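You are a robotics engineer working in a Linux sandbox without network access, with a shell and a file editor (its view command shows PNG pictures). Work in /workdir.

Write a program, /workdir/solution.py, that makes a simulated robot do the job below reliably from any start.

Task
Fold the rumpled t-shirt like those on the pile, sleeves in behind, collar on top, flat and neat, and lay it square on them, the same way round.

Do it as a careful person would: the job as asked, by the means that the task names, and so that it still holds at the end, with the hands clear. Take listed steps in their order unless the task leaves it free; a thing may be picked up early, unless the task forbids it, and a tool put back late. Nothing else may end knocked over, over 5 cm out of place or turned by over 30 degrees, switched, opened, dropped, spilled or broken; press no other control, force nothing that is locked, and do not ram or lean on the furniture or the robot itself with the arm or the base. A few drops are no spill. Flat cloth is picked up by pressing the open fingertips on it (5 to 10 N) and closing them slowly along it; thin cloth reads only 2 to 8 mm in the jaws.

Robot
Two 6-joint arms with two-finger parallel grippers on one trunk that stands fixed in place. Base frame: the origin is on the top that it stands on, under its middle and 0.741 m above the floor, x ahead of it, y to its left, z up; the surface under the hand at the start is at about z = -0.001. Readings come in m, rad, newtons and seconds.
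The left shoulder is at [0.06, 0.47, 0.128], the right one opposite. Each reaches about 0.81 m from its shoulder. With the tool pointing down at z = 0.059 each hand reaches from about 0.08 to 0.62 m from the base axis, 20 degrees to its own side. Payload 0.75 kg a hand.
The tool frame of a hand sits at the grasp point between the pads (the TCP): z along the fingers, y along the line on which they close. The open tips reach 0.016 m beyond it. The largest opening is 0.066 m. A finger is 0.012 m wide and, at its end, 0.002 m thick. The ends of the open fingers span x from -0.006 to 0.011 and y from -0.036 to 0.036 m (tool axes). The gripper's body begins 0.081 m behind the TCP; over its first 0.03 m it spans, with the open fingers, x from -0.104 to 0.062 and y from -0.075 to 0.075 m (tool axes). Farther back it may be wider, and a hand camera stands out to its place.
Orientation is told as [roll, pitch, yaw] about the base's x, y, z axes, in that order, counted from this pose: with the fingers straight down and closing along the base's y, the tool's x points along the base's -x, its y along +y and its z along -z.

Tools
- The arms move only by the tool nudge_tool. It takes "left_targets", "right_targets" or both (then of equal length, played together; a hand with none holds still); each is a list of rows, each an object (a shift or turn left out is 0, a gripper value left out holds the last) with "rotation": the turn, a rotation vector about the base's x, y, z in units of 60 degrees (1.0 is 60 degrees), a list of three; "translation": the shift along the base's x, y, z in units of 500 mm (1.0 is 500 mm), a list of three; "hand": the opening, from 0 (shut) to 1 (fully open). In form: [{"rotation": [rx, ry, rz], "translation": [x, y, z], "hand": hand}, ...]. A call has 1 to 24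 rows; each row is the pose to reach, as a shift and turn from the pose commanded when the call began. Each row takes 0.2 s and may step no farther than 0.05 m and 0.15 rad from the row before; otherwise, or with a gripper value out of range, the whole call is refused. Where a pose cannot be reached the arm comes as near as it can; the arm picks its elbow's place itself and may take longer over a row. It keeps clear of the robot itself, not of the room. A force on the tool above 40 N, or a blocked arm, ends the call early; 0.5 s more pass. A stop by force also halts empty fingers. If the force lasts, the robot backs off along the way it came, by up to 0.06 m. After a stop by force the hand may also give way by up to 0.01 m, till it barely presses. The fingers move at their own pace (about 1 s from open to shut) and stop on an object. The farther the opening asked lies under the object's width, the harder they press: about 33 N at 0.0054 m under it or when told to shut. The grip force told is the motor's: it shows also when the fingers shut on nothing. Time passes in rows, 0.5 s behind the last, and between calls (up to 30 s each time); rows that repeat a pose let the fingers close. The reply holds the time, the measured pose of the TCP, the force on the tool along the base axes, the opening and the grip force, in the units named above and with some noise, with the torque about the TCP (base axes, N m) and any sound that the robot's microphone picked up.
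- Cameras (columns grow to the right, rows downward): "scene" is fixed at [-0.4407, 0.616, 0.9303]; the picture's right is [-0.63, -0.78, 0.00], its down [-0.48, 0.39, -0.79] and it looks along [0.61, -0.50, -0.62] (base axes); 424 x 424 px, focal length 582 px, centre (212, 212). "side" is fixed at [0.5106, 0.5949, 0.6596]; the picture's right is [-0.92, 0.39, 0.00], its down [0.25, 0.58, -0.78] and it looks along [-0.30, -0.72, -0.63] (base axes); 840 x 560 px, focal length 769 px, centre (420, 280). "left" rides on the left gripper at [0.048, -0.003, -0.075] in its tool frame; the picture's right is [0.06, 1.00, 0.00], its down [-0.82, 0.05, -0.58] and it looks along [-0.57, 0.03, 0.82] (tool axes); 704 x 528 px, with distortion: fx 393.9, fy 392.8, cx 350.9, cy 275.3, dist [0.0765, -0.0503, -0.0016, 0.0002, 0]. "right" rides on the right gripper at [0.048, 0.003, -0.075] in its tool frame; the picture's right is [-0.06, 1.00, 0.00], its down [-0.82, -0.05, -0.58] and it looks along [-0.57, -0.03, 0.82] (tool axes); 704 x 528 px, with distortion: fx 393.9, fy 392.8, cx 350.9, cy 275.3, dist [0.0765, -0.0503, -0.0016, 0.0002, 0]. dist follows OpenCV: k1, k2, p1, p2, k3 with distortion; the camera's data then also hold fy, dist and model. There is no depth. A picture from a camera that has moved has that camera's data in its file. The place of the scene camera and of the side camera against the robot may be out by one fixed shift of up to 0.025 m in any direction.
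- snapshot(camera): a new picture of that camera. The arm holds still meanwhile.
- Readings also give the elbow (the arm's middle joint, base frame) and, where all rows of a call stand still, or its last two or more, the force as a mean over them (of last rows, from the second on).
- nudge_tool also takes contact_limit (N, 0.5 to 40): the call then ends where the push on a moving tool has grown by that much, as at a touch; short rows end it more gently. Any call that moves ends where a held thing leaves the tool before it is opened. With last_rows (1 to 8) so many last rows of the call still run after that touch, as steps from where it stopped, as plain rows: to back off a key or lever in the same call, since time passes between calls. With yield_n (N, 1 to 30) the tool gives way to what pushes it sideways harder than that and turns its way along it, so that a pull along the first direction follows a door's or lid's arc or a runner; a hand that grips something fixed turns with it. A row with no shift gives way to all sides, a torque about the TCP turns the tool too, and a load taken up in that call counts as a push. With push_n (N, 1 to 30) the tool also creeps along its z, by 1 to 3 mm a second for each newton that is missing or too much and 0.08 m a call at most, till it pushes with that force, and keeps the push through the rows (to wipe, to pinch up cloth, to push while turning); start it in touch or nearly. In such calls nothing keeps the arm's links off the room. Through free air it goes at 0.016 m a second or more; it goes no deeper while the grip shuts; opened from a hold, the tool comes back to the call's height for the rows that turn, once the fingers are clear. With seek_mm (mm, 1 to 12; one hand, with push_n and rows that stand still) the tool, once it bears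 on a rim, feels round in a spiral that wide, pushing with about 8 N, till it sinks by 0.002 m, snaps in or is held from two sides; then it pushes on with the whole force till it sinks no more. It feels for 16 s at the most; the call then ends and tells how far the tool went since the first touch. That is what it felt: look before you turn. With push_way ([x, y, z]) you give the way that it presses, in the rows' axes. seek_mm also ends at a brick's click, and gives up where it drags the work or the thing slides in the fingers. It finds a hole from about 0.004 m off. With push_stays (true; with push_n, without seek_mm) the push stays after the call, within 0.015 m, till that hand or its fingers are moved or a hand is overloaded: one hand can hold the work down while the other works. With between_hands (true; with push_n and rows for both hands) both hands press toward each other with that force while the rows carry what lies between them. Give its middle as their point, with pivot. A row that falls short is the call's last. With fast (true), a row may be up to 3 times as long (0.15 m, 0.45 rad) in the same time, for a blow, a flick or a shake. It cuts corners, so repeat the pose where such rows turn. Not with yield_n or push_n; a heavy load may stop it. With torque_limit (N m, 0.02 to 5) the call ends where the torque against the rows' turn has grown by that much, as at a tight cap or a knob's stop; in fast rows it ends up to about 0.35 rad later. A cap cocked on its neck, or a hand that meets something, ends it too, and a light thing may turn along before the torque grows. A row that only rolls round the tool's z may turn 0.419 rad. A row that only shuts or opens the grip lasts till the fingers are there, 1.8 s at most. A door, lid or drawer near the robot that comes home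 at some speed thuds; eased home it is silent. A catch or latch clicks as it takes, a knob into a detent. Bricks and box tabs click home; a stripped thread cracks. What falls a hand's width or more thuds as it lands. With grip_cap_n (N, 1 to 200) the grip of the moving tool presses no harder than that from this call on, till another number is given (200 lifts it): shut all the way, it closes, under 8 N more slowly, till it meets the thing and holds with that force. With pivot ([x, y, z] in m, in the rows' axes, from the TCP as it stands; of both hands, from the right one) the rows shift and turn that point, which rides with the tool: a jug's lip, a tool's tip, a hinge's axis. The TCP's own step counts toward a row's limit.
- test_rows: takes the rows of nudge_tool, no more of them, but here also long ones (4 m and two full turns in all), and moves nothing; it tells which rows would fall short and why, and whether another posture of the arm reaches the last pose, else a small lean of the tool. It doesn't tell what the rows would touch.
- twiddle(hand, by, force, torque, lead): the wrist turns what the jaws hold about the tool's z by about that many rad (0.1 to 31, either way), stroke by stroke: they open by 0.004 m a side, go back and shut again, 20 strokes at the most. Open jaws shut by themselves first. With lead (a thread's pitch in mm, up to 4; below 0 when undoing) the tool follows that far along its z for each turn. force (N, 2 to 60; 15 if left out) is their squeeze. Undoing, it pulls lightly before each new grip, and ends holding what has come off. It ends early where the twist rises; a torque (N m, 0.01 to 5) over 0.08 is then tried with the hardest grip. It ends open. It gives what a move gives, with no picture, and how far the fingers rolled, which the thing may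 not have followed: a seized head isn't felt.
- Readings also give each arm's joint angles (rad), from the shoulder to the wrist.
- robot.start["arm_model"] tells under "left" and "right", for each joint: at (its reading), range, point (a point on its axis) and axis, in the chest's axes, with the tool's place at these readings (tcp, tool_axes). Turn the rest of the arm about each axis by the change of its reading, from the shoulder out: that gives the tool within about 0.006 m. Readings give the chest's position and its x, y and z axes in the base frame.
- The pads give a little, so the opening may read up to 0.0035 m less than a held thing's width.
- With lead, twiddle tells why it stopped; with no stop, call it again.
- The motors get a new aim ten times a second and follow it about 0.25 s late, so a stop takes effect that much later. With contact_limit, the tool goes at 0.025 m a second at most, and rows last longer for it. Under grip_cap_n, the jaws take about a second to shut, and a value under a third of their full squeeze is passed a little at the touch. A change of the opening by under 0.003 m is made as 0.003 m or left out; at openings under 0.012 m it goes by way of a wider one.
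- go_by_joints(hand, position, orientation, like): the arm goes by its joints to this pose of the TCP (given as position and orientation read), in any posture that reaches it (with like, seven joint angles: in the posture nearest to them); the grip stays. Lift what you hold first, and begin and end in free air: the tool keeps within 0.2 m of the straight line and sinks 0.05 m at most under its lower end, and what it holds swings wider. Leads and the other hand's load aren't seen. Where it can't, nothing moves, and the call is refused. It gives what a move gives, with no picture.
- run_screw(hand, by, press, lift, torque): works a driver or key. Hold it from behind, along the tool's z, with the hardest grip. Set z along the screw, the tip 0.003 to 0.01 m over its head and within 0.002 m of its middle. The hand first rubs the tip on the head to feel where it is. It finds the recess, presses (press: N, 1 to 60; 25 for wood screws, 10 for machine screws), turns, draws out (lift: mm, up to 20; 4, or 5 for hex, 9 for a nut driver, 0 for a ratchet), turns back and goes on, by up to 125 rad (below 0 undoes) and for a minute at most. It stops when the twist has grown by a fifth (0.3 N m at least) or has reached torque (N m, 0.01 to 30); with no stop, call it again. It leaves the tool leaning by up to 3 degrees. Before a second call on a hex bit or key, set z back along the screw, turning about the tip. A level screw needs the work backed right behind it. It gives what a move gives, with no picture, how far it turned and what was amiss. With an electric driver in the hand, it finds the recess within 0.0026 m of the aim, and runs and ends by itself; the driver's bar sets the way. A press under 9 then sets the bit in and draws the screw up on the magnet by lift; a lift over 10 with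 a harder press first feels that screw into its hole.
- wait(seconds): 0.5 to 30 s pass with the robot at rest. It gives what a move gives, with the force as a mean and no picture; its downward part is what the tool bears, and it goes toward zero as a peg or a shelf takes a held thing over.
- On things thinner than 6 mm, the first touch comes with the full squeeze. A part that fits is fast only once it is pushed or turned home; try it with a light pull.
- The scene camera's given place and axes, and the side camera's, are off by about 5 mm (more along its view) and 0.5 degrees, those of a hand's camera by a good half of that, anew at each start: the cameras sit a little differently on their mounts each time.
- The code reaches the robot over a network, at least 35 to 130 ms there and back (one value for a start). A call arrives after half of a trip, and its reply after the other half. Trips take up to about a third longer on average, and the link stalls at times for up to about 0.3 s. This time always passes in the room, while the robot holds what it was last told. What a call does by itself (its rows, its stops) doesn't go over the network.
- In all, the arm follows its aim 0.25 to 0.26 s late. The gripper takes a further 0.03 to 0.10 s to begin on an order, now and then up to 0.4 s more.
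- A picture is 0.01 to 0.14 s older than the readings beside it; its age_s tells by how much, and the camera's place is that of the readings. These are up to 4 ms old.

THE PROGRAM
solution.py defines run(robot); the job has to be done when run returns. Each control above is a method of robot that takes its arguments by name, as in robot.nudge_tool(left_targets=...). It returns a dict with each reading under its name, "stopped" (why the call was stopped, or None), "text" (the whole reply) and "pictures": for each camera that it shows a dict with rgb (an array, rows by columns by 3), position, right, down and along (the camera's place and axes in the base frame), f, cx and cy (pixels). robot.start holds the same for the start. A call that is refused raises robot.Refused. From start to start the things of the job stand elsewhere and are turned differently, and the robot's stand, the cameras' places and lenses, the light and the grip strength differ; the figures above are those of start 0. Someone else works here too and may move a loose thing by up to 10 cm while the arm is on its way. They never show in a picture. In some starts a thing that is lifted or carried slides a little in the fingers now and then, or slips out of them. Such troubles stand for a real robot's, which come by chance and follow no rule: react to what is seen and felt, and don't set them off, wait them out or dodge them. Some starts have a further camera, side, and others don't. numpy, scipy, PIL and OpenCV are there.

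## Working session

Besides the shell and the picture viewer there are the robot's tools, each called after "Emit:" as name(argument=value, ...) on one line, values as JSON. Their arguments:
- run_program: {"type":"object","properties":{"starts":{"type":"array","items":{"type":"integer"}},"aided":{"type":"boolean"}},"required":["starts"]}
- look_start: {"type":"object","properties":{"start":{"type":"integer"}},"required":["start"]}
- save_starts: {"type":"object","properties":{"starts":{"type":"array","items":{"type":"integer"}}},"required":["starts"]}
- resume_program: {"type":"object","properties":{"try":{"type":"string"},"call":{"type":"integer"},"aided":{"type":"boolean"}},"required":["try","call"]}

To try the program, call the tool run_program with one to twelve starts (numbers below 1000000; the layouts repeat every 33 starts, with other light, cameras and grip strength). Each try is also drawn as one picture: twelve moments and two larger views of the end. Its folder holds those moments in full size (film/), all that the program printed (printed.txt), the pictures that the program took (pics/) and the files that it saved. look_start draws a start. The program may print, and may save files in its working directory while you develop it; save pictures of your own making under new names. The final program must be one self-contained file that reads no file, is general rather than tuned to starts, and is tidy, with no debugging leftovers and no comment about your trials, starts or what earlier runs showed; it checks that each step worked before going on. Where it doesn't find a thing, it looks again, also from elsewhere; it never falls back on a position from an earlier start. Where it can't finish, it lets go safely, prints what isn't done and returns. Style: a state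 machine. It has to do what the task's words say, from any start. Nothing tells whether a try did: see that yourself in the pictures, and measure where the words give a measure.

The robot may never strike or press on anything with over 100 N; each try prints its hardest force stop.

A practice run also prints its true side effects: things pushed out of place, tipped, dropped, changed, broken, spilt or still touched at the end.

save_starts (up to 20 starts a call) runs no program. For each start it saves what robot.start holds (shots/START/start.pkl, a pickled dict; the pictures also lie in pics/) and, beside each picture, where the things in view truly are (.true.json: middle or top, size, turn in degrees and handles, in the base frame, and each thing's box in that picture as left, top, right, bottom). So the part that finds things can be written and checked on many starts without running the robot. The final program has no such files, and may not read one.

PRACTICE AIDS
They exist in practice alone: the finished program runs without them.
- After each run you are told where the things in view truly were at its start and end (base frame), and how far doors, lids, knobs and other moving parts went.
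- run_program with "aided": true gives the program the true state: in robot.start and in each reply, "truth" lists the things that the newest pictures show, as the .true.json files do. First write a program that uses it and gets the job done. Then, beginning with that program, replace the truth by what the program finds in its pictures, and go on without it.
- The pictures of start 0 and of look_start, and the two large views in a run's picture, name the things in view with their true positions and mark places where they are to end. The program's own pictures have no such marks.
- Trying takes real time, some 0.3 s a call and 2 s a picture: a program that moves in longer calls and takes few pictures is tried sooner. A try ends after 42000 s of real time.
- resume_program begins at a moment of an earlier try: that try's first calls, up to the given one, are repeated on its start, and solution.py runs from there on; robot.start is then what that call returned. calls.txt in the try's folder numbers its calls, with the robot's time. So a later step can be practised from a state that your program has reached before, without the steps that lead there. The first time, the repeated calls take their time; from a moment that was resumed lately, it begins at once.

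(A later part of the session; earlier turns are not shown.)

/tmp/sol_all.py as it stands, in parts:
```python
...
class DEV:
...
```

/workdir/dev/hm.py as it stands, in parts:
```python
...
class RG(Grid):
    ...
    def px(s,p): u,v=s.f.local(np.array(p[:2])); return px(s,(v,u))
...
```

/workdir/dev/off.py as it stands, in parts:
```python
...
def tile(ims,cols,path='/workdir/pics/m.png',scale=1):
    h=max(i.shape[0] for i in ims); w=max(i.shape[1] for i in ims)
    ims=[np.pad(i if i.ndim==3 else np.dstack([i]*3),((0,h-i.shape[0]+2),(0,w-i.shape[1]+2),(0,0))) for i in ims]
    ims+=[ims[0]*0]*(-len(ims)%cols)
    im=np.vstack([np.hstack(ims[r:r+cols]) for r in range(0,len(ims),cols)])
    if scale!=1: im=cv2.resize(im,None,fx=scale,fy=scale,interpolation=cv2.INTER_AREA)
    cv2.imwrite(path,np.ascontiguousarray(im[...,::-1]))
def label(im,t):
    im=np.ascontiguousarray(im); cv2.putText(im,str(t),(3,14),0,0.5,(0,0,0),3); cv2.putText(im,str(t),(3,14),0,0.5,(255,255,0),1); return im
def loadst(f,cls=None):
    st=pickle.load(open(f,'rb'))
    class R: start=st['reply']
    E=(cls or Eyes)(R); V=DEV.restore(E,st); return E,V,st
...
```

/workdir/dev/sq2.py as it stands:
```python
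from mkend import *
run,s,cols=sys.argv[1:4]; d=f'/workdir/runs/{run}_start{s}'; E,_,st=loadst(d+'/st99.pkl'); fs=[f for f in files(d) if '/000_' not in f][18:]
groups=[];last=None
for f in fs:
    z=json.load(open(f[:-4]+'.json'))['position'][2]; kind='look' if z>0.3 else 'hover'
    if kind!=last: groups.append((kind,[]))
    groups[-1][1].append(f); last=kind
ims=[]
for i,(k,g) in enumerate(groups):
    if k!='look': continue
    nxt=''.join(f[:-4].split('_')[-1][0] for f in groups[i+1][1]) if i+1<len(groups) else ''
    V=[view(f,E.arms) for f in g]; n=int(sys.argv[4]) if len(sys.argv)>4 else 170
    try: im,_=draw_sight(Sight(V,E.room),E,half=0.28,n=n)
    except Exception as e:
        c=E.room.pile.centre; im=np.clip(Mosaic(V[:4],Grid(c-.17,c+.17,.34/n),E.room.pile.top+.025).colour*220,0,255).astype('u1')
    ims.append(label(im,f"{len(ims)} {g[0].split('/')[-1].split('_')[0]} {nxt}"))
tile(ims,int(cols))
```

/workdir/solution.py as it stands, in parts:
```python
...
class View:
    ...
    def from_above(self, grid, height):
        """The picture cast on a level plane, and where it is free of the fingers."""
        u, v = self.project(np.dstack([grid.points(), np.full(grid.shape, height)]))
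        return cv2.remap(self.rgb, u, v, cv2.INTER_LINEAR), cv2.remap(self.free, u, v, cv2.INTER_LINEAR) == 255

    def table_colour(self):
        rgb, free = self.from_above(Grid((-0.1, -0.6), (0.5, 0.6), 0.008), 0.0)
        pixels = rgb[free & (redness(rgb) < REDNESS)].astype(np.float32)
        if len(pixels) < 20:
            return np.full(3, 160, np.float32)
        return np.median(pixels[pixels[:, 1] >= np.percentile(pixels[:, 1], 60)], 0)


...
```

View /workdir/pics/fv099.png

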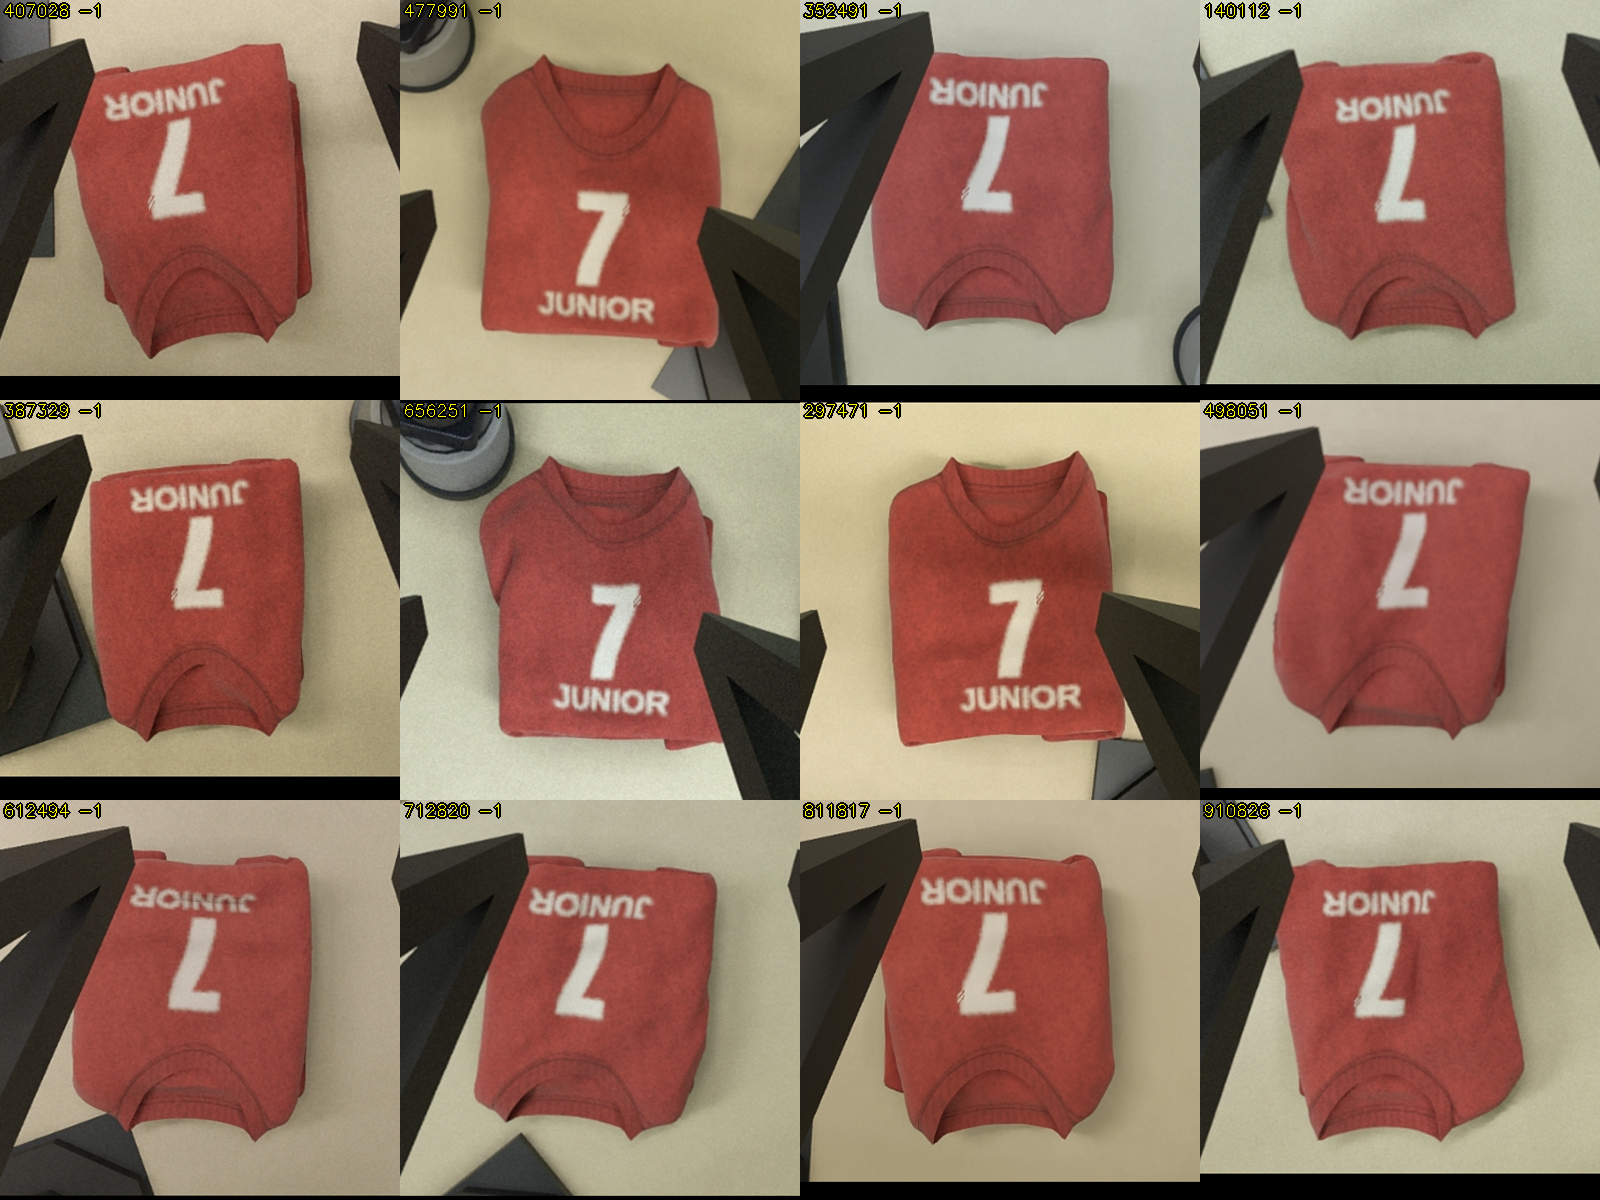

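View /workdir/pics/hm099.png

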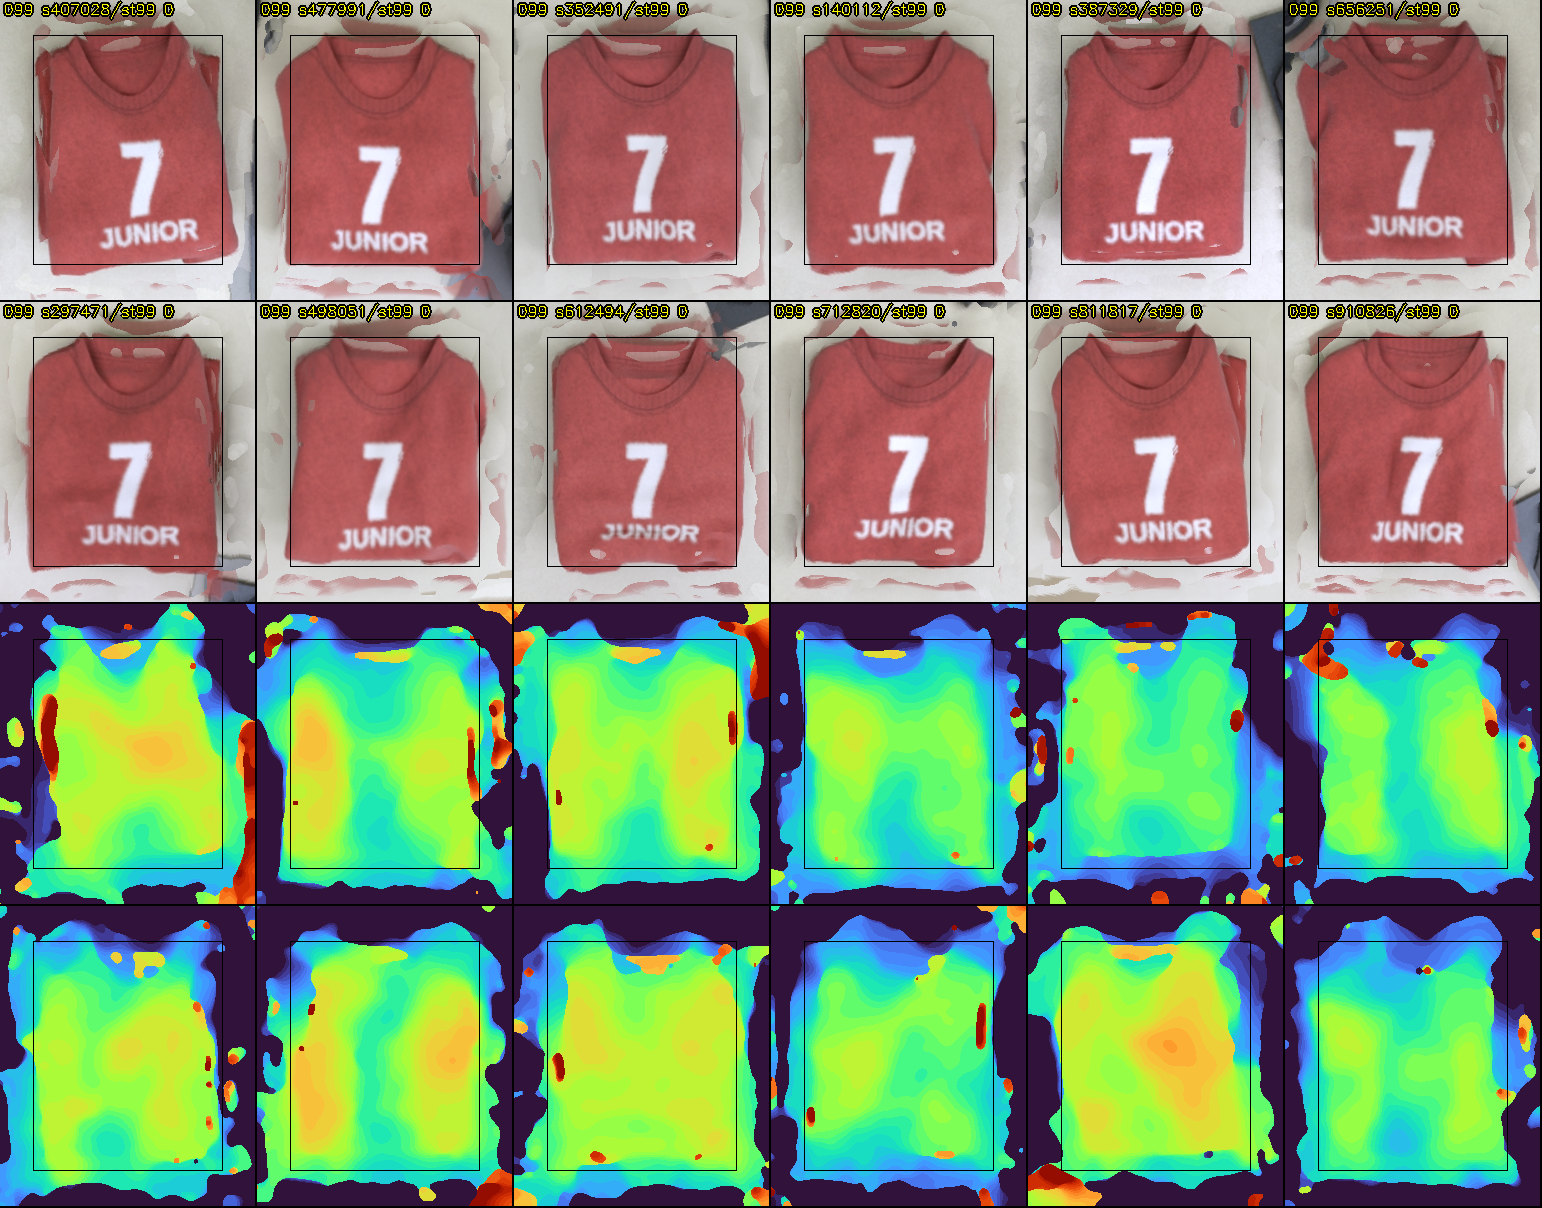

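```bash
cd /workdir/dev && cat > sh.py <<'E'
from off import *
import hm
DEV.quiet=True
ims=[]
for s in ('656251','910826'):
    E,V,st=loadst(f'/workdir/runs/099_start{s}/st99.pkl'); P=E.room.pile; g=hm.RG(P.centre,P.up,0.16,0.0008)
    for v in V:
        rgb,_=v.from_above(g,P.top+0.015); im=np.clip(rgb/v.table_colour()*220,0,255).astype('u1').copy()
        cv2.rectangle(im,px(g,(0.1145,0.0945)),px(g,(-0.1145,-0.0945)),(0,0,0)); cv2.rectangle(im,px(g,(0.1295,0.1095)),px(g,(-0.1295,-0.1095)),(0,0,255)); ims.append(label(im,s))
tile(ims,4)
E
python3 sh.py; cp ../pics/m.png ../pics/sh099.png; S="407028 477991 352491 140112 387329 656251 297471 498051 612494 712820 811817 910826"; for s in $S; do python3 sq2.py 099 $s 14 115 && cp ../pics/m.png ../pics/sq_$s.png; done; python3 - $S <<'E'
import cv2,numpy as np,sys
ims=[cv2.imread(f'/workdir/pics/sq_{s}.png') for s in sys.argv[1:]]
W=max(i.shape[1] for i in ims)
cv2.imwrite('/workdir/pics/sq099.png',np.vstack([np.pad(i,((0,3),(0,W-i.shape[1]),(0,0))) for i in ims]))
E
cd ..; cmp solution.py runs/099_start910826/solution.py && echo same_as_run; grep -n "open(\|pickle\|truth\|imwrite\|DEV\|^import\|^from" solution.py
```

```text
same_as_run
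17:from contextlib import suppress
18:from functools import lru_cache
19:from itertools import product
21:import cv2
22:import numpy as np
23:from scipy import ndimage
24:from scipy.optimize import least_squares
25:from scipy.spatial.transform import Rotation
1855:    def judge_open(self):
```

View /workdir/pics/sh099.png

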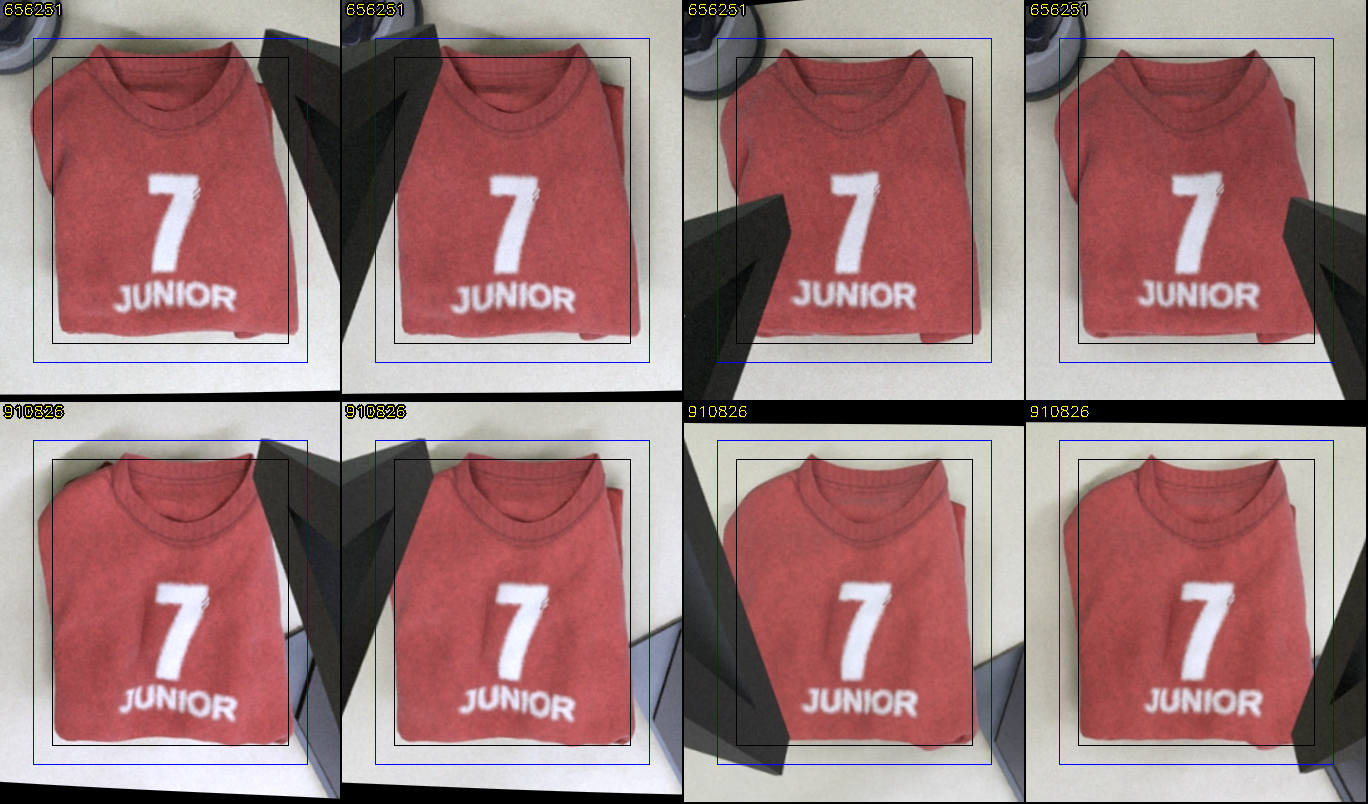

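View /workdir/pics/sq099.png

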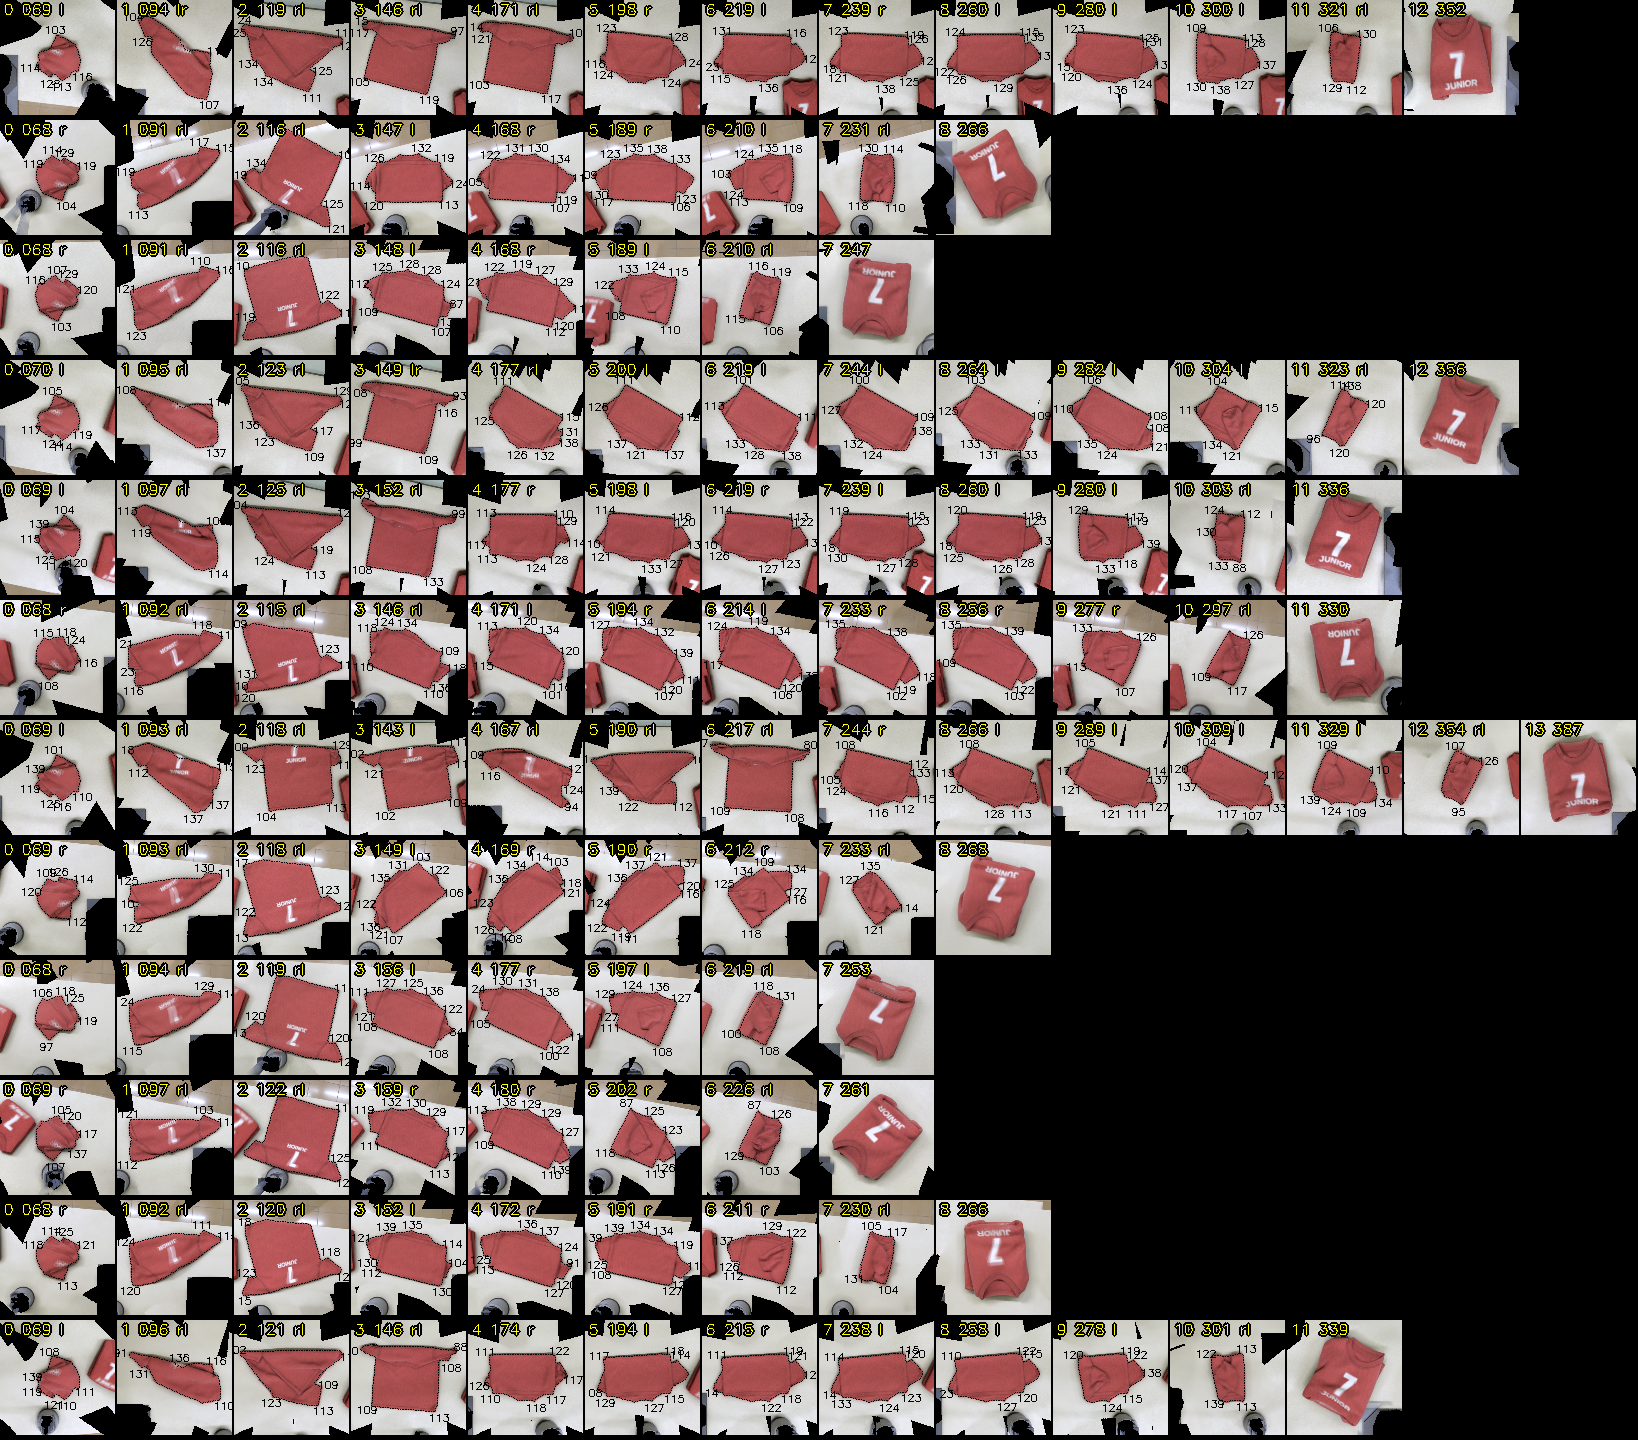

